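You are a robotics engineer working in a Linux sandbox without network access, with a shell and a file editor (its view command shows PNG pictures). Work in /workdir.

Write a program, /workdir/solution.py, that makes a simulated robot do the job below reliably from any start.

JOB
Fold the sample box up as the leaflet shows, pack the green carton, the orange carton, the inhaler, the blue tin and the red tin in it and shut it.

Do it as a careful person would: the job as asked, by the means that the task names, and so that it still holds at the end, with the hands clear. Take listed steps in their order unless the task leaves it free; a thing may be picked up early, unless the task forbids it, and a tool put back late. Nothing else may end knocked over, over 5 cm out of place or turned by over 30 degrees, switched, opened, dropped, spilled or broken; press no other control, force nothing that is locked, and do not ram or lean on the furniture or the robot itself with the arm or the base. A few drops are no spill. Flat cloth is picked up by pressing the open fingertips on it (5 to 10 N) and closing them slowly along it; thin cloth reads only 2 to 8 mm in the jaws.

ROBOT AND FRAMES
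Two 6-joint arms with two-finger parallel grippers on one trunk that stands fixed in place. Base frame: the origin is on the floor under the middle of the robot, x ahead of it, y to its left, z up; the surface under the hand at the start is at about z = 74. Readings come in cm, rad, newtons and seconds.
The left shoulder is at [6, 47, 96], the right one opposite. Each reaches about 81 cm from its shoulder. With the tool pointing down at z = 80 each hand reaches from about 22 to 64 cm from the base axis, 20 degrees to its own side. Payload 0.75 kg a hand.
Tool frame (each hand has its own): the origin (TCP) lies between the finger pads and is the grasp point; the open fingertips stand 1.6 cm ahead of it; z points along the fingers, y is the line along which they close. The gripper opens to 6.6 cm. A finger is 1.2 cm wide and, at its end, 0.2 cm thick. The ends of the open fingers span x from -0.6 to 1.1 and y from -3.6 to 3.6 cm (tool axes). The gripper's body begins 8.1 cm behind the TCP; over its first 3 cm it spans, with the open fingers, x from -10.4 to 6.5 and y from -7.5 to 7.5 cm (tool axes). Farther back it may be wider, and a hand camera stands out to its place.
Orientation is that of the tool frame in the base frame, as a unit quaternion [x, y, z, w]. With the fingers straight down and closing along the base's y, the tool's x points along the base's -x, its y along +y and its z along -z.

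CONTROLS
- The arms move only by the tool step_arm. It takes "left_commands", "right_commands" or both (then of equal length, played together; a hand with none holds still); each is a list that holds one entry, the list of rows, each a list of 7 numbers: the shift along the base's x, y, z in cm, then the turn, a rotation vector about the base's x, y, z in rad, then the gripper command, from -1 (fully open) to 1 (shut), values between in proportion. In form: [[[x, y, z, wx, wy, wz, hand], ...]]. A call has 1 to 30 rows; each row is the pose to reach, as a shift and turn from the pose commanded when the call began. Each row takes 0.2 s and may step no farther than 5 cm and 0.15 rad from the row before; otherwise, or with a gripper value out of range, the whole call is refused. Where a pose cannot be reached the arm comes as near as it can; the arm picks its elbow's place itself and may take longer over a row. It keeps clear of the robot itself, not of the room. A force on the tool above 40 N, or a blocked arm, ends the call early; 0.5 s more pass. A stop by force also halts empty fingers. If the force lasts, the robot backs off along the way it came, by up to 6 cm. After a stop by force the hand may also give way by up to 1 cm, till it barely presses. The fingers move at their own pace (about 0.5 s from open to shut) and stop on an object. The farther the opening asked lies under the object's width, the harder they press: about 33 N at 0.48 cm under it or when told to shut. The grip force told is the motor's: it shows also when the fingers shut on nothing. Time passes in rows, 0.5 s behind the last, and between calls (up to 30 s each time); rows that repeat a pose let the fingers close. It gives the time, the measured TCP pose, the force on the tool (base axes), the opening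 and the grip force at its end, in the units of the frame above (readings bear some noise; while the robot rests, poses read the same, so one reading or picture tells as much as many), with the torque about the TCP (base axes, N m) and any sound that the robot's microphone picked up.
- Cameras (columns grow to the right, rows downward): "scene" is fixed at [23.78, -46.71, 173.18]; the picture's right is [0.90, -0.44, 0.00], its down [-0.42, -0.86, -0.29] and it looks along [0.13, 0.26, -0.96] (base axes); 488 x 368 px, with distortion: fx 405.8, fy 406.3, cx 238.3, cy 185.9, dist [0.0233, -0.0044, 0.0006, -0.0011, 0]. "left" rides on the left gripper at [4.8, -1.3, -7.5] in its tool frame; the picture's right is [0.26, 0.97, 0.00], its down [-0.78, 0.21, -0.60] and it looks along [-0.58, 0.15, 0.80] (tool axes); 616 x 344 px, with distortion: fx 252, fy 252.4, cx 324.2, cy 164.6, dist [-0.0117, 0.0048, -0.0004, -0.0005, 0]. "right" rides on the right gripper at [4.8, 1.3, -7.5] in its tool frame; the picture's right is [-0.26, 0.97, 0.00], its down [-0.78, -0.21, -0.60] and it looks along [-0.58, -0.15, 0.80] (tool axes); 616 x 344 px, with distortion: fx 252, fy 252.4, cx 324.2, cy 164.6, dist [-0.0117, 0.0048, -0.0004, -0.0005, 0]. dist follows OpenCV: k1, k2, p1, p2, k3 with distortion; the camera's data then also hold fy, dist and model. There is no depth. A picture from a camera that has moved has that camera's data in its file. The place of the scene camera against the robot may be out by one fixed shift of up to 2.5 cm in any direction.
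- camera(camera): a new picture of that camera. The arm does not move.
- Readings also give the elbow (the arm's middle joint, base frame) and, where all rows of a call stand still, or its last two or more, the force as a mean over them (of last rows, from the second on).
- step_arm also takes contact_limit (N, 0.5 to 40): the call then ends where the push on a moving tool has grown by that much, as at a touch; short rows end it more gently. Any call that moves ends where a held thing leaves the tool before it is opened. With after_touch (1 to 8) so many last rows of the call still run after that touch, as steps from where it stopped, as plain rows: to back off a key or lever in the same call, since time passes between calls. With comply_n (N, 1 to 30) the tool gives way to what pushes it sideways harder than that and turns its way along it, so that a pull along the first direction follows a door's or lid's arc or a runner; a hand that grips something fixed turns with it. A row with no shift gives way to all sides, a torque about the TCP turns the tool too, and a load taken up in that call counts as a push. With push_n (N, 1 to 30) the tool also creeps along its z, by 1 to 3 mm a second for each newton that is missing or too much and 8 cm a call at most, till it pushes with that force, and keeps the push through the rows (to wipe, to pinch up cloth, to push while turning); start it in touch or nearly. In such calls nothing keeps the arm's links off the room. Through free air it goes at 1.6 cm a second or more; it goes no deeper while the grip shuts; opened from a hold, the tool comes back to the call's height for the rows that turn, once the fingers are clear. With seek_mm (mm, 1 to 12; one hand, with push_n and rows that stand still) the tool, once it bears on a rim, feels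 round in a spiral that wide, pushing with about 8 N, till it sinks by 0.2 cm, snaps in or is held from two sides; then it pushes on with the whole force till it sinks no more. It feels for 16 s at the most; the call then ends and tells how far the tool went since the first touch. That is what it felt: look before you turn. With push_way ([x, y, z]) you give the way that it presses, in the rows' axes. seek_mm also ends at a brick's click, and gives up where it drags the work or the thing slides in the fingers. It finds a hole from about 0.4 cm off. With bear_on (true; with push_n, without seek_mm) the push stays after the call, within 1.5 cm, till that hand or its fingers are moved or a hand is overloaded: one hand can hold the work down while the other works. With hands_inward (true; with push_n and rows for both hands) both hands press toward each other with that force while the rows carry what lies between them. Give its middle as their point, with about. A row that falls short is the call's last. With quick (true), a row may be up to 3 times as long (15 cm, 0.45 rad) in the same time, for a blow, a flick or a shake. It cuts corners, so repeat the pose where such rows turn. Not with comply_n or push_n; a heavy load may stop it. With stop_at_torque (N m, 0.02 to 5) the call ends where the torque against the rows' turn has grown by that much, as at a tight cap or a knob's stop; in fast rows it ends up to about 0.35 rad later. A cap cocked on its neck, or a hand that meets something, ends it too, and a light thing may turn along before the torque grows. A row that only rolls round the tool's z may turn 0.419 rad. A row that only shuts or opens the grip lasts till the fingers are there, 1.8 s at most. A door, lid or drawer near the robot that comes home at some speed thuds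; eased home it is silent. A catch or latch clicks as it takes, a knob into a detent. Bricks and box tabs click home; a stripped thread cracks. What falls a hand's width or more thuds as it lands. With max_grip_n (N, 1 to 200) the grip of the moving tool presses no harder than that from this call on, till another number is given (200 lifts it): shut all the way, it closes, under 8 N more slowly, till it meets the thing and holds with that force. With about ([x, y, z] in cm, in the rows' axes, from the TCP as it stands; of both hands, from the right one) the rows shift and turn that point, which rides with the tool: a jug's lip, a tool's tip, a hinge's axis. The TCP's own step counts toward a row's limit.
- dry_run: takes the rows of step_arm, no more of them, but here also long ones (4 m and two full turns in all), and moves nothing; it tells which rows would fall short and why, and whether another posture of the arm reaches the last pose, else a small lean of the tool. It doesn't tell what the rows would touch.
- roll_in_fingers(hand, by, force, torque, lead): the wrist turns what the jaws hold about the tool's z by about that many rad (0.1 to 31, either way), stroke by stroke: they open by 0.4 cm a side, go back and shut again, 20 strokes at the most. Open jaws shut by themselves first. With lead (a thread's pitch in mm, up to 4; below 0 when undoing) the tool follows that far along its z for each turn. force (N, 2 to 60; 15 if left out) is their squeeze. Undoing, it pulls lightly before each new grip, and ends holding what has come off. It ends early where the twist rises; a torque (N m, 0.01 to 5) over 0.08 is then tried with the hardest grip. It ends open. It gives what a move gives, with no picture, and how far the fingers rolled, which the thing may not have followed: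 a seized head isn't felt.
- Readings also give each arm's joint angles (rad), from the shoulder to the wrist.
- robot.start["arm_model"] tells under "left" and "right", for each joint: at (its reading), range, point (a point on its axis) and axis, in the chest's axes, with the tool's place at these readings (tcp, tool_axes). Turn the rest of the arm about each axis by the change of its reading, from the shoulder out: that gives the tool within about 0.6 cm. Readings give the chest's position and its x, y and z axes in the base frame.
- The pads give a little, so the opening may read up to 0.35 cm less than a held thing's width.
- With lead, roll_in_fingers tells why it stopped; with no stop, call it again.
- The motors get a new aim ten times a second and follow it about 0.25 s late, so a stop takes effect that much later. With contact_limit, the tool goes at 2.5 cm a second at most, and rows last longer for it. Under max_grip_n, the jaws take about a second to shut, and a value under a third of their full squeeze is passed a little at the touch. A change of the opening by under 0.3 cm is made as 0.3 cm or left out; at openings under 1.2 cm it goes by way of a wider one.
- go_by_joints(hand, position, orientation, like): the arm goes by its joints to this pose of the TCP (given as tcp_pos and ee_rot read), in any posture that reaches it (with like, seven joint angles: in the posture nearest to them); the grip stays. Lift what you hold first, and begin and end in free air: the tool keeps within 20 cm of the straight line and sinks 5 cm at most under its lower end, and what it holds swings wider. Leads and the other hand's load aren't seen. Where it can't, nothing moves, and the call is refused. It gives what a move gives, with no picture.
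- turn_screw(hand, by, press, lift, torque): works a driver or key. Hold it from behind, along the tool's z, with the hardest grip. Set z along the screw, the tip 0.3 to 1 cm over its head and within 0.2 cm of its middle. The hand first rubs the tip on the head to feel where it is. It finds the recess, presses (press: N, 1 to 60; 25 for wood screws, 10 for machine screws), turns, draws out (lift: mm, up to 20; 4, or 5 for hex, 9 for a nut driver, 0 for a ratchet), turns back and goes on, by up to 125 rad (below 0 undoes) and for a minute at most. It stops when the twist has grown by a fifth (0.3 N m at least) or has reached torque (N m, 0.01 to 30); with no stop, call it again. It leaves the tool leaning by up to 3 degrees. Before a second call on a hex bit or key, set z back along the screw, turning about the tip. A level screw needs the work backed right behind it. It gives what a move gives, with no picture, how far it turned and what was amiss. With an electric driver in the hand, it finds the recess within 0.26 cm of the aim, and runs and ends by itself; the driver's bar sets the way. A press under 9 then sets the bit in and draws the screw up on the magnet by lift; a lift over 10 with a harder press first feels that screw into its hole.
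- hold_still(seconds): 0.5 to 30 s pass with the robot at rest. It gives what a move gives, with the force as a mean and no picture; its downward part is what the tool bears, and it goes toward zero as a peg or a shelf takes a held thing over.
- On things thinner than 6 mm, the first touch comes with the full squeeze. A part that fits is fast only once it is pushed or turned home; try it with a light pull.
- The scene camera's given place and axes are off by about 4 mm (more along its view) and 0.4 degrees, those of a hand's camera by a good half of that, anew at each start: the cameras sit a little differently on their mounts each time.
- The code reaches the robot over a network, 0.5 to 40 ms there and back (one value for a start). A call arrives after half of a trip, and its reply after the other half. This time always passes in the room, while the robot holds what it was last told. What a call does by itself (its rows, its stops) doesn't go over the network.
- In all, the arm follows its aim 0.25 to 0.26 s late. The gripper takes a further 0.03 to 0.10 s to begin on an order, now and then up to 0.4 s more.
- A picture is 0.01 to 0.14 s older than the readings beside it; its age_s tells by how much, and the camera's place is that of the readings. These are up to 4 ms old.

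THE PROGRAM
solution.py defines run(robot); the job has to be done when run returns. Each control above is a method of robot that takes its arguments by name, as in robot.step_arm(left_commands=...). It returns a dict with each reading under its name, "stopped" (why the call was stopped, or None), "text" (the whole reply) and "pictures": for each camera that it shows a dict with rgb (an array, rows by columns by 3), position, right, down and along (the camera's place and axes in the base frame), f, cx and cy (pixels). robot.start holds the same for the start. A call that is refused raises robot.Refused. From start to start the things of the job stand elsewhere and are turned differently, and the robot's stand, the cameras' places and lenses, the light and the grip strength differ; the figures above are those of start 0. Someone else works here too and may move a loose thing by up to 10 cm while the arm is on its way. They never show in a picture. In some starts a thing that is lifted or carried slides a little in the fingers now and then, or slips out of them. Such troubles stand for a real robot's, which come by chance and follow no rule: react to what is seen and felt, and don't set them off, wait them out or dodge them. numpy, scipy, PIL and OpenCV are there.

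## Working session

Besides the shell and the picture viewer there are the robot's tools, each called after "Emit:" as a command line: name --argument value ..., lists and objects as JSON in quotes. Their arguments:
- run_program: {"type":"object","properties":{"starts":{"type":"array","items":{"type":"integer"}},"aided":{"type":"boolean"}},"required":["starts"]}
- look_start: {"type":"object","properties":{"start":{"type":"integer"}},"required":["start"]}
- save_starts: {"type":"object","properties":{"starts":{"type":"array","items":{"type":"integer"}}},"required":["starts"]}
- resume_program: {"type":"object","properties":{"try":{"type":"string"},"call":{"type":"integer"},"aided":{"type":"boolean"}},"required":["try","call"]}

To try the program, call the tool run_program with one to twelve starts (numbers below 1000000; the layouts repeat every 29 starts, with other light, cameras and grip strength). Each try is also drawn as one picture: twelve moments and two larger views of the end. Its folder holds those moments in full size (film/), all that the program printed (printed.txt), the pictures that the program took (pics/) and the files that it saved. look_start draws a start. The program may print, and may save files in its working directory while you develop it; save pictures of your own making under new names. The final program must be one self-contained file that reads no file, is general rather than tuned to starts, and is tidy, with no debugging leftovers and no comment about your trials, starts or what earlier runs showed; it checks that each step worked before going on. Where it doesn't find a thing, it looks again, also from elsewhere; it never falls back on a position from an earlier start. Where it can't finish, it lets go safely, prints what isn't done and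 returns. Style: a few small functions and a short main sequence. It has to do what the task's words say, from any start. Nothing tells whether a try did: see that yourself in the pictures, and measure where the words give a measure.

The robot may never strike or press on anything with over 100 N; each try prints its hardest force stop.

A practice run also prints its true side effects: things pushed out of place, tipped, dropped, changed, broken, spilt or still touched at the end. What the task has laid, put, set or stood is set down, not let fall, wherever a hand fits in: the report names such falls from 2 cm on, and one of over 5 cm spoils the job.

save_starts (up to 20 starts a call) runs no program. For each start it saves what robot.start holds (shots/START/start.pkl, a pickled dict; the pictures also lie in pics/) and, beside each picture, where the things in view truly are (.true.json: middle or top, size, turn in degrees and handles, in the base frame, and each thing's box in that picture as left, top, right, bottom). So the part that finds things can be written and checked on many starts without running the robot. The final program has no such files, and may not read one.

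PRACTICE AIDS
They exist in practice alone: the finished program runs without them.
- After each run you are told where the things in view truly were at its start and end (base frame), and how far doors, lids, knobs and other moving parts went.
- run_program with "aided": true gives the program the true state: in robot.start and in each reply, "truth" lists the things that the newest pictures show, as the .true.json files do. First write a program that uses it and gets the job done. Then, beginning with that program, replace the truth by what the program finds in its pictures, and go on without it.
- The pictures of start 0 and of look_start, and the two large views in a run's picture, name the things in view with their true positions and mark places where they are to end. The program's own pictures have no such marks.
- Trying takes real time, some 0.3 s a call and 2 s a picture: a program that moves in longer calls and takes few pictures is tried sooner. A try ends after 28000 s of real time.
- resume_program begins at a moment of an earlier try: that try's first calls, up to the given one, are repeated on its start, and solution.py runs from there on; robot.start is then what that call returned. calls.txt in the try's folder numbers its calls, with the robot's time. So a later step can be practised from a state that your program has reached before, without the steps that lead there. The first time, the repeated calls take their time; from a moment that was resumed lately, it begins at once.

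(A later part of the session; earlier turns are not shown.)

```bash
cd /workdir; for s in 5 14 21 3 11; do echo == $s; cat runs/079_start$s/log.txt | grep -v '^leaflet' | sed 's/(the readings are.*</</; s/; the commanded pose is now the measured one//' | cut -c1-200; done
```

```text
== 5
== find the things 0
look 66.8 (37.6 -15.0 6.6) off (0.5 -0.0 0.2) | 0.5s
== fold the walls 67
> stroke side 1 len 4.9 from -0
   ! 80.1 stopped in row 9 (right hand): the held thing left the tool < move press stroke
look 85.5 (36.6 -15.1 6.7) off (0.6 0.1 0.3) FS=23 | 0.8s
> stroke side 1 len 4.9 from 21
look 102.7 (35.3 -15.3 7.5) off (0.5 0.0 0.0) FS=44 | 0.6s
> stroke side 1 len 4.9 from 43
look 119.5 (35.0 -15.4 7.5) off (0.5 0.1 0.0) FS=72 FFE=-1 FBE=-1 | 0.8s
> bend_over side 1 len 4.9 from 72
   ! 133.0 stopped in row 15 (right hand): the held thing left the tool < move press bend_over
look 139.9 (34.3 -15.6 7.9) off (0.6 0.1 0.4) FS=86 FFE=-15(+15)* FBE=-15(+15)* | 0.8s
  RESCUE far front ear
  RESCUE far back ear
> carry (40.0 -16.5 5.0)
look 154.4 (40.2 -16.6 4.7) off (0.6 0.1 0.1) FS=86 FFE=-15 FBE=-15 | 0.7s
> stroke side -1 len 4.9 from 0
look 172.4 (40.6 -16.6 4.6) off (0.5 0.1 0.0) FS=85 FFE=-15 FBE=-15 NS=17 | 0.8s
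> stroke side -1 len 4.9 from 15
look 188.2 (40.4 -16.7 5.0) off (0.5 0.1 0.4) FS=85 FFE=-15 FBE=-15 NS=32 | 0.8s
> stroke side -1 len 4.9 from 32
look 204.3 (39.6 -17.0 4.6) off (0.5 0.1 0.0) FS=85 FFE=-15 FBE=-15 NS=68 NFE=-1 NBE=-1 | 0.7s
> bend_over side -1 len 4.9 from 68
look 223.3 (39.8 -16.9 5.1) off (0.5 0.0 -0.0) FS=85 FFE=-15 FBE=-15 NS=82 NFE=-10(+10)* NBE=-10(+10)* | 0.8s
  RESCUE near front ear
  RESCUE near back ear
> fold_ear far front ear
look 246.3 (40.8 -18.7 11.1) off (0.5 0.0 0.1) FS=77 FFE=64 FBE=-15 NS=81 NFE=-10 NBE=-10 | 0.9s
> fold_ear far back ear
look 268.2 (41.1 -18.2 9.5) off (0.5 -0.0 0.3) FS=79 FFE=64 FBE=70 NS=81 NFE=-10 NBE=-10 | 1.0s
> fold_ear near back ear
look 289.4 (40.9 -18.1 10.4) off (0.6 0.0 -0.0) FS=79 FFE=64 FBE=70 NS=72 NFE=-10 NBE=68 | 1.0s
> straighten near side
look 300.9 (41.3 -18.0 10.1) off (0.5 -0.1 0.4) FS=79 FFE=64 FBE=70 NS=82 NFE=-10 NBE=68 | 0.8s
> fold_ear near front ear
   ! 316.5 stopped in row 30 (right hand): the held thing left the tool < move press act
look 325.1 (41.2 -18.0 8.5) off (0.6 -0.0 0.4) FS=79 FFE=64 FBE=70 NS=77 NFE=75 NBE=68 | 0.8s
> stroke side -1 len 5.0 from 0
   ! 338.0 stopped in row 10 (right hand): the held thing left the tool < move press stroke
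look 343.0 (41.5 -18.7 8.5) off (0.6 -0.0 -0.1) top=10(-4) inner=0 FS=79 FFE=64 FBE=70 NS=77 NFE=75 NBE=67 | 0.8s
> stroke side -1 len 5.0 from 9
look 361.5 (41.5 -19.1 8.6) off (0.5 -0.0 0.0) top=21(-4) inner=1(+3) FS=79 FFE=64 FBE=70 NS=77 NFE=74 NBE=67 | 0.8s
> stroke side -1 len 5.0 from 21
look 377.7 (41.4 -19.9 9.4) off (0.5 0.0 0.2) top=26(-3) inner=4(+3) FS=79 FFE=63 FBE=70 NS=77 NFE=74 NBE=67 | 1.0s
> stroke side -1 len 5.0 from 31
look 394.1 (41.4 -20.2 9.5) off (0.6 -0.0 0.3) top=63 inner=5 FS=80 FFE=64 FBE=70 NS=77 NFE=75 NBE=67 | 0.7s
> bend_over side -1 len 5.0 from 68
look 413.0 (41.3 -20.7 9.9) off (0.5 -0.0 0.2) top=78(+3) inner=5(-3) FS=80 FFE=64 FBE=70 NS=77 NFE=75 NBE=67 | 0.9s
> stroke side -1 len 5.6 from -0
look 431.3 (41.4 -21.3 10.2) off (0.6 -0.0 -0.2) front=16 top=79(+5) inner=5(-3) FS=76 FFE=64 FBE=69 NS=77 NFE=75 NBE=67 | 0.7s
> stroke side -1 len 5.3 from 14
look 447.2 (41.3 -22.1 11.0) off (0.5 -0.1 0.0) front=26 top=79(+4) inner=5(-3) FS=74 FFE=64 FBE=69 NS=74 NFE=75 NBE=67 | 0.7s
> stroke side -1 len 5.1 from 25
look 463.0 (41.4 -23.2 11.9) off (0.6 0.0 0.4) front=45 top=65(+17)* inner=3 FS=80 FFE=77(-13)* FBE=69 NS=79 NFE=76(-3) NBE=67 | 0.7s
  RESCUE top
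  RESCUE far front ear
== lock the front wall 463
> carry (37.0 -9.0 10.0)
look 479.3 (37.0 -8.7 10.3) off (0.5 0.0 -0.1) front=43 top=65 inner=3 FS=84 FFE=80(-3) FBE=69 NS=79 NFE=75 NBE=67 | 0.5s
look 486.7 (37.0 -8.8 10.3) off (0.5 -0.1 -0.1) front=43 top=65 inner=3 FS=84 FFE=80 FBE=69 NS=79 NFE=75 NBE=67 | 0.5s
> bear_on 
> roll_over 
   ! 520.7 stopped in row 2 (left hand): the held thing left the tool < move follow roll_over
   ! 522.5 stopped in row 2 (left hand): the held thing left the tool < move follow roll_over
   ! 524.2 stopped in row 1 (left hand): the held thing left the tool < move follow roll_over
> squeeze_home 
   ! 544.1  heard: click, click < move follow squeeze_home
look 554.4 (37.3 -8.5 6.2) off (0.5 0.0 -0.1) front=89 top=86(-4) inner=93(+4) FS=90 FFE=90 FBE=68 NS=90 NFE=90 NBE=64 | 0.8s
== crease the lid 554
> stroke side 1 len 4.0 from 0
look 574.4 (37.4 -9.1 5.7) off (0.5 -0.1 0.0) front=89 top=86(-4) inner=93(+4) flap=1 FS=90 FFE=90 FBE=68 NS=90 NFE=90 NBE=64 | 0.9s
> stroke side 1 len 4.0 from 1
look 592.6 (37.7 -9.2 5.4) off (0.5 -0.1 0.3) front=89 top=86(-4) inner=93(+4) flap=26 FS=90 FFE=90 FBE=68 NS=90 NFE=90 NBE=64 | 0.8s
> stroke side 1 len 4.0 from 26
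look 609.3 (37.7 -9.2 5.2) off (0.4 -0.1 0.0) front=89 top=86(-4) inner=93(+4) flap=56 FS=90 FFE=90 FBE=68 NS=90 NFE=90 NBE=64 | 0.8s
> stroke side 1 len 4.1 from -0
look 635.3 (37.0 -9.1 2.5) off (0.5 -0.0 0.2) front=89 top=86(-4) inner=93(+4) flap=56 FS=90 FFE=90 FBE=68 FW=21(-3) NS=90 NFE=90 NBE=64 | 0.8s
> stroke side 1 len 4.1 from 17
look 657.1 (36.6 -9.2 1.3) off (0.5 -0.0 0.2) front=89 top=86(-4) inner=93(+4) flap=56 FS=90 FFE=90 FBE=68 FW=75 NS=90 NFE=90 NBE=64 | 0.8s
> bend_over side 1 len 4.1 from 75
look 676.3 (36.2 -9.5 1.0) off (0.5 -0.1 0.4) front=89 top=86(-4) inner=93(+4) flap=56 FS=90 FFE=90 FBE=68 FW=96 NS=90 NFE=90 NBE=64 | 0.9s
> carry (39.0 -9.0 0.0)
look 689.8 (38.9 -9.0 -0.2) off (0.5 -0.0 -0.2) front=89 top=86(-4) inner=93(+4) flap=56 FS=90 FFE=90 FBE=68 FW=96 NS=90 NFE=90 NBE=64 | 0.7s
> stroke side -1 len 4.1 from 0
   ! 697.6 stopped in row 4 (right hand): the force on the tool passed its limit at 40 N < move press stroke
  FAILED in stroke a move was stopped
look 700.4 (39.1 -8.9 0.8) off (0.5 0.1 0.3) front=89 top=86(-4) inner=93(+4) flap=56 FS=90 FFE=90 FBE=68 FW=96 NS=90 NFE=90 NBE=64 | 0.8s
> stroke side -1 len 4.1 from -0
   ! 708.4 stopped in row 4 (right hand): the force on the tool passed its limit at 40 N < move press stroke
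  FAILED in stroke a move was stopped
look 711.4 (39.4 -8.8 1.8) off (0.6 -0.0 0.1) front=89 top=86(-4) inner=93(+4) flap=56(-3) FS=90 FFE=90 FBE=68 FW=96 NS=90 NFE=90 NBE=64 | 0.8s
> stroke side -1 len 4.1 from -1
   ! 719.4 stopped in row 4 (right hand): the force on the tool passed its limit at 40 N < move press stroke
  FAILED in stroke a move was stopped
look 722.1 (39.6 -8.7 2.8) off (0.5 -0.0 -0.1) front=89 top=86(-4) inner=93(+4) flap=56 FS=90 FFE=90 FBE=68 FW=96 NS=90 NFE=90 NBE=64 | 0.9s
> stroke side -1 len 4.1 from 0
   ! 730.1 stopped in row 4 (right hand): the force on the tool passed its limit at 40 N < move press stroke
  FAILED in stroke a move was stopped
look 732.9 (39.8 -8.5 3.7) off (0.6 0.0 -0.3) front=89 top=86(-4) inner=93(+4) flap=56 FS=90 FFE=90 FBE=68(+3) FW=96 NS=90 NFE=90 NBE=64 | 0.8s
> stroke side -1 len 4.1 from -0
   ! 740.9 stopped in row 4 (right hand): the force on the tool passed its limit at 40 N < move press stroke
  FAILED in stroke a move was stopped
look 743.9 (40.0 -8.4 4.9) off (0.5 -0.0 -0.2) front=89 top=86(-4) inner=93(+4) flap=56 FS=90 FFE=90 FBE=68 FW=96 NS=90 NFE=90 NBE=64 | 0.9s
> stroke side -1 len 4.1 from -0
   ! 751.8 stopped in row 3 (right hand): the force on the tool passed its limit at 40 N < move press stroke
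  FAILED in stroke a move was stopped
look 754.6 (40.3 -8.2 5.9) off (0.6 -0.1 0.1) front=89 top=86(-4) inner=93(+4) flap=56 FS=90 FFE=90 FBE=68(+4) FW=96 NS=90 NFE=90 NBE=64 | 0.8s
> stroke side -1 len 4.1 from -1
   ! 762.5 stopped in row 4 (right hand): the force on the tool passed its limit at 40 N < move press stroke
  FAILED in stroke a move was stopped
look 765.3 (40.5 -8.1 7.3) off (0.5 -0.0 -0.2) front=89 top=86(-4) inner=93(+4) flap=56 FS=90 FFE=90 FBE=68(+4) FW=96 NS=90 NFE=90 NBE=64 NW=0 | 0.8s
> stroke side -1 len 4.1 from -1
   ! 773.3 stopped in row 4 (right hand): the force on the tool passed its limit at 43 N < move press stroke
  FAILED in stroke a move was stopped
look 776.0 (40.8 -7.9 8.8) off (0.5 -0.1 0.1) front=89 top=86(-4) inner=93(+4) flap=56 FS=90 FFE=90 FBE=68(+4) FW=96 NS=90 NFE=90 NBE=64 | 0.8s
> stroke side -1 len 4.1 from -0
   ! 784.0 stopped in row 4 (right hand): the force on the tool passed its limit at 40 N < move press stroke
  FAILED in stroke a move was stopped
look 786.8 (41.2 -7.8 10.3) off (0.5 -0.1 -0.1) front=89 top=86(-4) inner=93(+4) flap=56 FS=90 FFE=90 FBE=68(+4) FW=96 NS=90 NFE=90 NBE=64 | 0.8s
STOPPED the near wing does not stand 787 File "solution.py", line 24, in need
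cpu 52 mem 247
== 14
== find the things 0
look 66.7 (26.9 -24.6 -9.7) off (-0.2 -0.5 -0.6) | 0.7s
== fold the walls 67
> stroke side 1 len 4.9 from -0
   ! 80.3 stopped in row 10 (right hand): the held thing left the tool < move press stroke
look 85.1 (25.9 -24.7 -9.6) off (-0.3 -0.5 -0.4) FS=24 | 0.9s
> stroke side 1 len 4.9 from 23
look 102.5 (24.6 -24.7 -8.8) off (-0.3 -0.5 -0.7) FS=42 | 0.7s
> stroke side 1 len 4.9 from 41
look 118.6 (22.7 -25.1 -7.3) off (-0.3 -0.5 -0.4) FS=57 | 0.8s
> stroke side 1 len 4.9 from 57
   ! 128.2  right hand out of reach, approached as far as the arm can: row 5 (row 5: the arm would meet the robot's body; short by 0.1 cm and 0.017 rad) < move press stroke
   ! 129.4  right hand out of reach, approached as far as the arm can: row 1 (row 1: the arm would meet the robot's body; short by 0.8 cm and 0.087 rad) < move press stroke
  FAILED in stroke a move was stopped
   ! 130.2  right hand out of reach, approached as far as the arm can: row 1 (row 1: the arm would meet the robot's body; short by 0.6 cm and 0.017 rad) < move let_go release
   ! 130.9  right hand out of reach, approached as far as the arm can: row 1 (row 1: the arm would meet the robot's body; short by 0.7 cm and 0.017 rad) < move let_go release
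   ! 131.6  right hand out of reach, approached as far as the arm can: row 1 (row 1: the arm would meet the robot's body; short by 0.7 cm and 0.017 rad) < move let_go release
look 131.6 (19.3 -25.3 -1.7) off (-1.9 -0.7 3.4) FS=94(-30)* | 0.7s
  RESCUE box
  RESCUE far side
> carry (37.0 -33.0 0.0)
   ! 136.8  right hand out of reach, approached as far as the arm can: row 1 (row 1: the arm would meet the robot's body; short by 3.6 cm and 0.017 rad) < move travel carry
  FAILED in carry a move was stopped
   ! 137.5  right hand out of reach, approached as far as the arm can: row 1 (row 1: the arm would meet the robot's body; short by 0.8 cm and 0.017 rad) < move let_go release
   ! 138.3  right hand out of reach, approached as far as the arm can: row 1 (row 1: the arm would meet the robot's body; short by 0.7 cm and 0.017 rad) < move let_go release
   ! 139.0  right hand out of reach, approached as far as the arm can: row 1 (row 1: the arm would meet the robot's body; short by 0.7 cm and 0.017 rad) < move let_go release
look 139.0 (21.6 -25.2 -7.4) off (0.6 -0.4 -2.2) FS=76(+16)* | 0.8s
  RESCUE far side
> carry (37.0 -33.0 0.0)
   ! 143.9  right hand out of reach, approached as far as the arm can: row 1 (row 1: the arm would meet the robot's body; short by 2.9 cm and 0.0 rad) < move travel carry
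  FAILED in carry a move was stopped
   ! 144.6  right hand out of reach, approached as far as the arm can: row 1 (row 1: the arm would meet the robot's body; short by 0.6 cm and 0.017 rad) < move let_go release
   ! 145.4  right hand out of reach, approached as far as the arm can: row 1 (row 1: the arm would meet the robot's body; short by 0.6 cm and 0.017 rad) < move let_go release
   ! 146.1  right hand out of reach, approached as far as the arm can: row 1 (row 1: the arm would meet the robot's body; short by 0.7 cm and 0.017 rad) < move let_go release
look 146.1 (20.6 -25.3 -6.2) off (-0.1 -0.5 -1.0) FS=58(+17)* NS=0(-3) | 0.8s
  RESCUE far side
> stroke side -1 len 4.9 from -3
   ! 148.2  right hand out of reach, approached as far as the arm can: row 1 (row 1: the arm would meet the robot's body; short by 3.3 cm and 0.0 rad) < move travel stroke
  FAILED in stroke a move was stopped
   ! 148.9  right hand out of reach, approached as far as the arm can: row 1 (row 1: the arm would meet the robot's body; short by 0.6 cm and 0.017 rad) < move let_go release
   ! 149.7  right hand out of reach, approached as far as the arm can: row 1 (row 1: the arm would meet the robot's body; short by 0.6 cm and 0.017 rad) < move let_go release
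   ! 150.4  right hand out of reach, approached as far as the arm can: row 1 (row 1: the arm would meet the robot's body; short by 0.6 cm and 0.017 rad) < move let_go release
look 150.4 (20.2 -25.3 -6.0) off (-0.4 -0.5 -0.8) FS=58 NS=0(-3) | 0.7s
> stroke side -1 len 4.9 from -3
   ! 151.9  right hand out of reach, approached as far as the arm can: row 1 (row 1: the arm would meet the robot's body; short by 3.4 cm and 0.0 rad) < move travel stroke
  FAILED in stroke a move was stopped
   ! 152.6  right hand out of reach, approached as far as the arm can: row 1 (row 1: the arm would meet the robot's body; short by 0.6 cm and 0.017 rad) < move let_go release
   ! 153.3  right hand out of reach, approached as far as the arm can: row 1 (row 1: the arm would meet the robot's body; short by 0.7 cm and 0.017 rad) < move let_go release
   ! 154.1  right hand out of reach, approached as far as the arm can: row 1 (row 1: the arm would meet the robot's body; short by 0.6 cm and 0.017 rad) < move let_go release
look 154.1 (20.1 -25.3 -6.0) off (-0.3 -0.5 -0.8) FS=58 NS=0(-3) | 0.7s
> stroke side -1 len 4.9 from -3
   ! 155.6  right hand out of reach, approached as far as the arm can: row 1 (row 1: the arm would meet the robot's body; short by 3.3 cm and 0.0 rad) < move travel stroke
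  FAILED in stroke a move was stopped
   ! 156.3  right hand out of reach, approached as far as the arm can: row 1 (row 1: the arm would meet the robot's body; short by 0.6 cm and 0.017 rad) < move let_go release
   ! 157.0  right hand out of reach, approached as far as the arm can: row 1 (row 1: the arm would meet the robot's body; short by 0.7 cm and 0.017 rad) < move let_go release
   ! 157.8  right hand out of reach, approached as far as the arm can: row 1 (row 1: the arm would meet the robot's body; short by 0.6 cm and 0.017 rad) < move let_go release
look 157.8 (20.1 -25.3 -6.0) off (-0.3 -0.5 -0.8) FS=58 NS=0(-3) | 0.8s
> stroke side -1 len 4.9 from -3
   ! 159.3  right hand out of reach, approached as far as the arm can: row 1 (row 1: the arm would meet the robot's body; short by 3.4 cm and 0.0 rad) < move travel stroke
  FAILED in stroke a move was stopped
   ! 160.1  right hand out of reach, approached as far as the arm can: row 1 (row 1: the arm would meet the robot's body; short by 0.6 cm and 0.017 rad) < move let_go release
   ! 160.8  right hand out of reach, approached as far as the arm can: row 1 (row 1: the arm would meet the robot's body; short by 0.6 cm and 0.017 rad) < move let_go release
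   ! 161.5  right hand out of reach, approached as far as the arm can: row 1 (row 1: the arm would meet the robot's body; short by 0.6 cm and 0.017 rad) < move let_go release
look 161.5 (20.1 -25.3 -6.0) off (-0.3 -0.5 -0.8) FS=58 NS=0(-3) | 0.8s
> stroke side -1 len 4.9 from -3
   ! 163.1  right hand out of reach, approached as far as the arm can: row 1 (row 1: the arm would meet the robot's body; short by 3.3 cm and 0.0 rad) < move travel stroke
  FAILED in stroke a move was stopped
   ! 163.8  right hand out of reach, approached as far as the arm can: row 1 (row 1: the arm would meet the robot's body; short by 0.6 cm and 0.017 rad) < move let_go release
   ! 164.6  right hand out of reach, approached as far as the arm can: row 1 (row 1: the arm would meet the robot's body; short by 0.7 cm and 0.017 rad) < move let_go release
   ! 165.3  right hand out of reach, approached as far as the arm can: row 1 (row 1: the arm would meet the robot's body; short by 0.6 cm and 0.017 rad) < move let_go release
look 165.3 (20.1 -25.3 -5.9) off (-0.3 -0.5 -0.8) FS=58 NS=0(-3) | 0.8s
> stroke side -1 len 4.9 from -3
   ! 166.8  right hand out of reach, approached as far as the arm can: row 1 (row 1: the arm would meet the robot's body; short by 3.3 cm and 0.0 rad) < move travel stroke
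  FAILED in stroke a move was stopped
   ! 167.6  right hand out of reach, approached as far as the arm can: row 1 (row 1: the arm would meet the robot's body; short by 0.7 cm and 0.017 rad) < move let_go release
   ! 168.3  right hand out of reach, approached as far as the arm can: row 1 (row 1: the arm would meet the robot's body; short by 0.7 cm and 0.017 rad) < move let_go release
   ! 169.0  right hand out of reach, approached as far as the arm can: row 1 (row 1: the arm would meet the robot's body; short by 0.7 cm and 0.017 rad) < move let_go release
look 169.0 (20.1 -25.3 -5.9) off (-0.3 -0.5 -0.8) FS=58 NS=0(-3) | 0.7s
> stroke side -1 len 4.9 from -3
   ! 170.5  right hand out of reach, approached as far as the arm can: row 1 (row 1: the arm would meet the robot's body; short by 3.3 cm and 0.017 rad) < move travel stroke
  FAILED in stroke a move was stopped
   ! 171.2  right hand out of reach, approached as far as the arm can: row 1 (row 1: the arm would meet the robot's body; short by 0.6 cm and 0.017 rad) < move let_go release
   ! 171.9  right hand out of reach, approached as far as the arm can: row 1 (row 1: the arm would meet the robot's body; short by 0.6 cm and 0.017 rad) < move let_go release
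   ! 172.7  right hand out of reach, approached as far as the arm can: row 1 (row 1: the arm would meet the robot's body; short by 0.6 cm and 0.017 rad) < move let_go release
look 172.7 (20.1 -25.3 -5.9) off (-0.4 -0.5 -0.8) FS=58 NS=0(-3) | 0.7s
STOPPED the near side does not stand 173 File "solution.py", line 24, in need
   ! 174.1  right hand out of reach, approached as far as the arm can: row 1 (row 1: the arm would meet the robot's body; short by 0.6 cm and 0.017 rad) < move let_go release
   ! 174.9  right hand out of reach, approached as far as the arm can: row 1 (row 1: the arm would meet the robot's body; short by 0.6 cm and 0.017 rad) < move let_go release
   ! 175.6  right hand out of reach, approached as far as the arm can: row 1 (row 1: the arm would meet the robot's body; short by 0.6 cm and 0.017 rad) < move let_go release
cpu 23 mem 245
== 21
== find the things 0
look 71.2 (37.6 -21.3 -1.3) off (0.8 0.2 0.4) | 0.6s
== fold the walls 71
> stroke side 1 len 4.9 from -0
look 92.3 (37.0 -21.4 -0.6) off (0.8 0.3 0.5) | 0.7s
> stroke side 1 len 4.9 from 0
look 111.4 (36.1 -21.5 0.2) off (0.7 0.3 0.8) FS=20 | 0.8s
> stroke side 1 len 4.9 from 20
look 128.2 (34.5 -21.9 1.0) off (0.7 0.2 0.4) FS=37 | 0.8s
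> stroke side 1 len 4.9 from 37
look 146.2 (33.7 -22.1 1.9) off (0.7 0.2 0.7) FS=69 FFE=-1 FBE=-1 | 0.8s
> bend_over side 1 len 4.9 from 70
look 165.3 (33.4 -22.3 2.2) off (0.7 0.3 0.5) FS=84 FFE=-23(+23)* FBE=-23(+23)* | 0.6s
  RESCUE far front ear
  RESCUE far back ear
> carry (42.0 -22.5 0.0)
look 181.4 (42.3 -22.6 0.2) off (0.8 0.4 0.8) FS=84 FFE=-23 FBE=-23 | 0.6s
> stroke side -1 len 4.9 from -0
look 199.2 (42.7 -22.7 0.2) off (0.7 0.4 0.8) FS=84 FFE=-23 FBE=-23 NS=24(-6) | 0.8s
> stroke side -1 len 4.9 from 17
look 215.5 (42.3 -22.7 1.0) off (0.7 0.5 1.0) FS=84 FFE=-23 FBE=-23 NS=36 | 0.6s
> stroke side -1 len 4.9 from 33
look 231.7 (41.8 -22.7 1.2) off (0.7 0.5 1.2) FS=84 FFE=-23 FBE=-23 NS=65 | 0.8s
> bend_over side -1 len 4.9 from 65
look 251.8 (42.4 -23.0 1.0) off (0.7 0.5 1.0) FS=84 FFE=-22 FBE=-23 NS=80 NBE=-1 | 0.7s
> fold_ear far front ear
look 276.2 (50.9 -33.9 27.3) off (1.1 -0.6 -45.1) FS=22(+16)* FFE=5(+62)* FBE=-2(-21)* NS=79 NBE=-1 | 1.0s
  RESCUE box
  RESCUE far side
  RESCUE far front ear
  RESCUE far back ear
look 297.1 (51.2 -34.0 74.8) off (0.9 -0.7 0.5) FS=24(-5) FFE=6 FBE=-2 NS=79 | 0.9s
look 319.4 (51.6 -34.4 76.9) off (0.9 -0.7 0.8) FS=24(-5) FFE=6 FBE=-2 NS=78 | 0.8s
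look 340.8 (51.8 -34.5 78.7) off (0.9 -0.7 0.8) FS=24(-5) FFE=6(+3) FBE=-2 NS=78 | 1.0s
  FAILED in fold_ear the far front ear does not stay in
STOPPED the far front ear does not stay in 341 File "solution.py", line 24, in need
cpu 27 mem 246
== 3
== find the things 0
look 67.2 (34.8 -15.7 20.6) off (0.3 -0.3 0.2) | 0.7s
== fold the walls 67
> stroke side 1 len 4.9 from -0
   ! 80.7 stopped in row 10 (right hand): the held thing left the tool < move press stroke
look 85.8 (33.9 -16.2 20.2) off (0.3 -0.3 -0.2) FS=22 | 0.9s
> stroke side 1 len 4.9 from 21
look 102.5 (33.6 -16.5 20.3) off (0.3 -0.2 -0.1) FS=43 | 0.7s
> stroke side 1 len 4.9 from 42
look 119.5 (33.4 -17.0 20.5) off (0.4 -0.2 0.1) FS=72 | 0.8s
> bend_over side 1 len 4.9 from 72
look 139.0 (33.0 -17.3 20.7) off (0.3 -0.2 0.3) FS=84 FFE=-20(+19)* FBE=-20(+19)* | 0.8s
  RESCUE far front ear
  RESCUE far back ear
> carry (40.0 -25.5 10.0)
look 155.3 (40.2 -25.5 9.8) off (0.4 -0.2 0.0) FS=84 FFE=-19 FBE=-20 | 0.5s
> stroke side -1 len 4.9 from -0
   ! 163.2 stopped in row 3 (right hand): the force on the tool passed its limit at 41 N < move press stroke
  FAILED in stroke a move was stopped
look 166.0 (40.8 -25.4 9.0) off (0.4 -0.3 -0.2) FS=84 FFE=-19 FBE=-20 | 0.8s
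> stroke side -1 len 4.9 from 0
   ! 174.2 stopped in row 4 (right hand): the force on the tool passed its limit at 40 N < move press stroke
  FAILED in stroke a move was stopped
look 177.0 (41.6 -25.3 8.0) off (0.4 -0.2 -0.0) FS=84 FFE=-19 FBE=-20 | 0.8s
> stroke side -1 len 4.9 from -0
   ! 185.2 stopped in row 4 (right hand): the force on the tool passed its limit at 41 N < move press stroke
  FAILED in stroke a move was stopped
look 188.2 (42.5 -25.3 7.1) off (0.4 -0.3 -0.4) FS=84 FFE=-19 FBE=-20 | 0.6s
> stroke side -1 len 4.9 from -0
   ! 196.1 stopped in row 4 (right hand): the force on the tool passed its limit at 40 N < move press stroke
  FAILED in stroke a move was stopped
look 199.0 (43.5 -25.3 6.1) off (0.4 -0.2 -0.3) FS=84 FFE=-19 FBE=-20 | 0.7s
> stroke side -1 len 4.9 from -0
look 216.9 (43.7 -25.3 6.2) off (0.4 -0.2 -0.2) FS=83 FFE=-19 FBE=-20 NS=23 | 0.8s
> stroke side -1 len 4.9 from 22
look 233.2 (43.5 -25.5 5.8) off (0.4 -0.2 0.0) FS=83 FFE=-19 FBE=-20 NS=36 | 0.9s
> stroke side -1 len 4.9 from 35
look 249.5 (43.3 -25.7 5.9) off (0.4 -0.2 0.2) FS=83 FFE=-19 FBE=-20 NS=60 | 0.8s
> bend_over side -1 len 4.9 from 61
   ! 261.3 stopped in row 5 (right hand): the force on the tool passed its limit at 42 N < move press bend_over
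  FAILED in bend_over a move was stopped
look 264.7 (50.9 -33.5 -0.2) off (5.3 -9.3 -6.0) back=-2 FS=83 FFE=-19 FBE=-20 NS=118(-79)* | 0.6s
  RESCUE box
  RESCUE near side
> fold_ear far front ear
look 288.4 (54.4 -23.5 -21.0) off (-4.4 1.4 44.2) FS=82(-23)* FFE=-19(+42)* FBE=-19 NS=66(+52)* NW=1 | 1.0s
  RESCUE box
  RESCUE far side
  RESCUE far front ear
  RESCUE near side
> carry (40.0 -27.0 -35.0)
look 305.6 (39.6 -26.4 -35.3) off (0.5 0.1 -0.0) FS=82 FFE=-19 FBE=-19 FW=1 NS=71 NW=1 | 0.5s
look 328.6 (39.3 -26.9 -33.2) off (0.4 0.1 0.0) FS=77 FFE=72 FBE=-19 FW=1 NS=70 NW=1 | 0.8s
> fold_ear far back ear
look 354.2 (40.0 -26.1 -34.3) off (0.5 0.1 -0.3) FS=77 FFE=71 FBE=66 FW=1 NS=70 NW=1 | 0.8s
> fold_ear near back ear
look 377.7 (39.9 -24.6 -30.4) off (0.4 0.1 0.2) FS=77 FFE=71 FBE=66 FW=1 NS=70 NBE=66(+3) NW=1 | 0.8s
> straighten near side
look 389.8 (40.4 -24.8 -30.5) off (0.5 0.1 0.1) FS=77 FFE=71 FBE=66 FW=1 NS=71 NBE=66 NW=1 | 0.6s
> straighten near side
look 399.3 (40.9 -25.0 -31.0) off (0.5 0.1 -0.4) FS=77 FFE=71 FBE=66 FW=1 NS=71 NBE=65 NW=1 | 0.7s
> straighten near side
look 408.9 (41.3 -25.2 -31.5) off (0.5 0.1 0.0) FS=77 FFE=71 FBE=66 FW=1 NS=71 NBE=65 NW=1 | 0.7s
  FAILED in fold_ear the near side leans out
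STOPPED the near side leans out 409 File "solution.py", line 24, in need
cpu 34 mem 245
== 11
== find the things 0
look 69.4 (34.7 -22.6 -7.0) off (0.2 -0.3 -0.1) | 0.5s
== fold the walls 69
> stroke side 1 len 4.9 from -0
look 89.1 (34.0 -22.6 -6.5) off (0.2 -0.2 -0.1) FS=19 | 0.8s
> stroke side 1 len 4.9 from 19
look 105.1 (32.7 -22.9 -6.2) off (0.2 -0.3 0.1) FS=34 | 0.8s
> stroke side 1 len 4.9 from 33
look 121.1 (31.9 -23.1 -5.6) off (0.2 -0.3 0.1) FS=64 | 0.8s
> bend_over side 1 len 4.9 from 64
   ! 132.8 stopped in row 4 (right hand): the force on the tool passed its limit at 49 N < move press bend_over
  FAILED in bend_over a move was stopped
look 136.3 (33.8 -25.0 -1.8) off (2.0 -2.1 3.5) back=-2 FS=119(-46)* NS=-1 | 0.8s
  RESCUE box
  RESCUE far side
> carry (40.0 -22.5 -5.0)
look 152.6 (39.3 -22.5 -8.9) off (0.2 -0.2 0.3) FS=56(+57)* NBE=1 | 0.6s
  RESCUE far side
> stroke side -1 len 4.9 from 0
look 176.1 (39.7 -22.7 -8.7) off (0.1 -0.3 -0.1) FS=57 NS=23(-4) | 0.8s
> stroke side -1 len 4.9 from 19
look 192.6 (39.5 -22.8 -8.1) off (0.2 -0.3 -0.0) FS=57 NS=35 | 0.8s
> stroke side -1 len 4.9 from 33
look 209.4 (39.2 -22.8 -7.9) off (0.2 -0.3 0.1) FS=57 NS=62 | 0.6s
> bend_over side -1 len 4.9 from 62
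   ! 220.8 stopped in row 5 (right hand): the force on the tool passed its limit at 43 N < move press bend_over
  FAILED in bend_over a move was stopped
look 224.3 (48.3 -25.1 -21.4) off (7.8 -2.2 -13.2) back=-2 FS=57 NS=119(-77)* | 0.8s
  RESCUE box
  RESCUE near side
> fold_ear far front ear
look 249.5 (51.9 -21.3 -34.1) off (-5.4 1.6 43.8) FS=58(-8)* FFE=-0(+54)* NS=66(+53)* NBE=-1 NW=1 | 1.0s
  RESCUE box
  RESCUE near side
> straighten far side
look 260.2 (51.5 -27.0 -77.1) off (0.3 0.1 0.2) FS=73 FFE=-1(+54)* FW=1 NS=66 NBE=-1 NW=1 | 0.8s
  RESCUE far front ear
> straighten far side
look 270.0 (51.4 -26.7 -76.8) off (0.3 0.1 -0.2) FS=73 FFE=-1 FW=1 NS=66 NBE=-1 NW=1 | 0.9s
> straighten far side
look 279.9 (51.3 -26.5 -76.1) off (0.4 0.1 0.0) FS=73 FFE=-1 FW=1 NS=66 NBE=-1 NW=1 | 0.6s
  FAILED in fold_ear the far side leans out
STOPPED the far side leans out 280 File "solution.py", line 24, in need
cpu 24 mem 247
```

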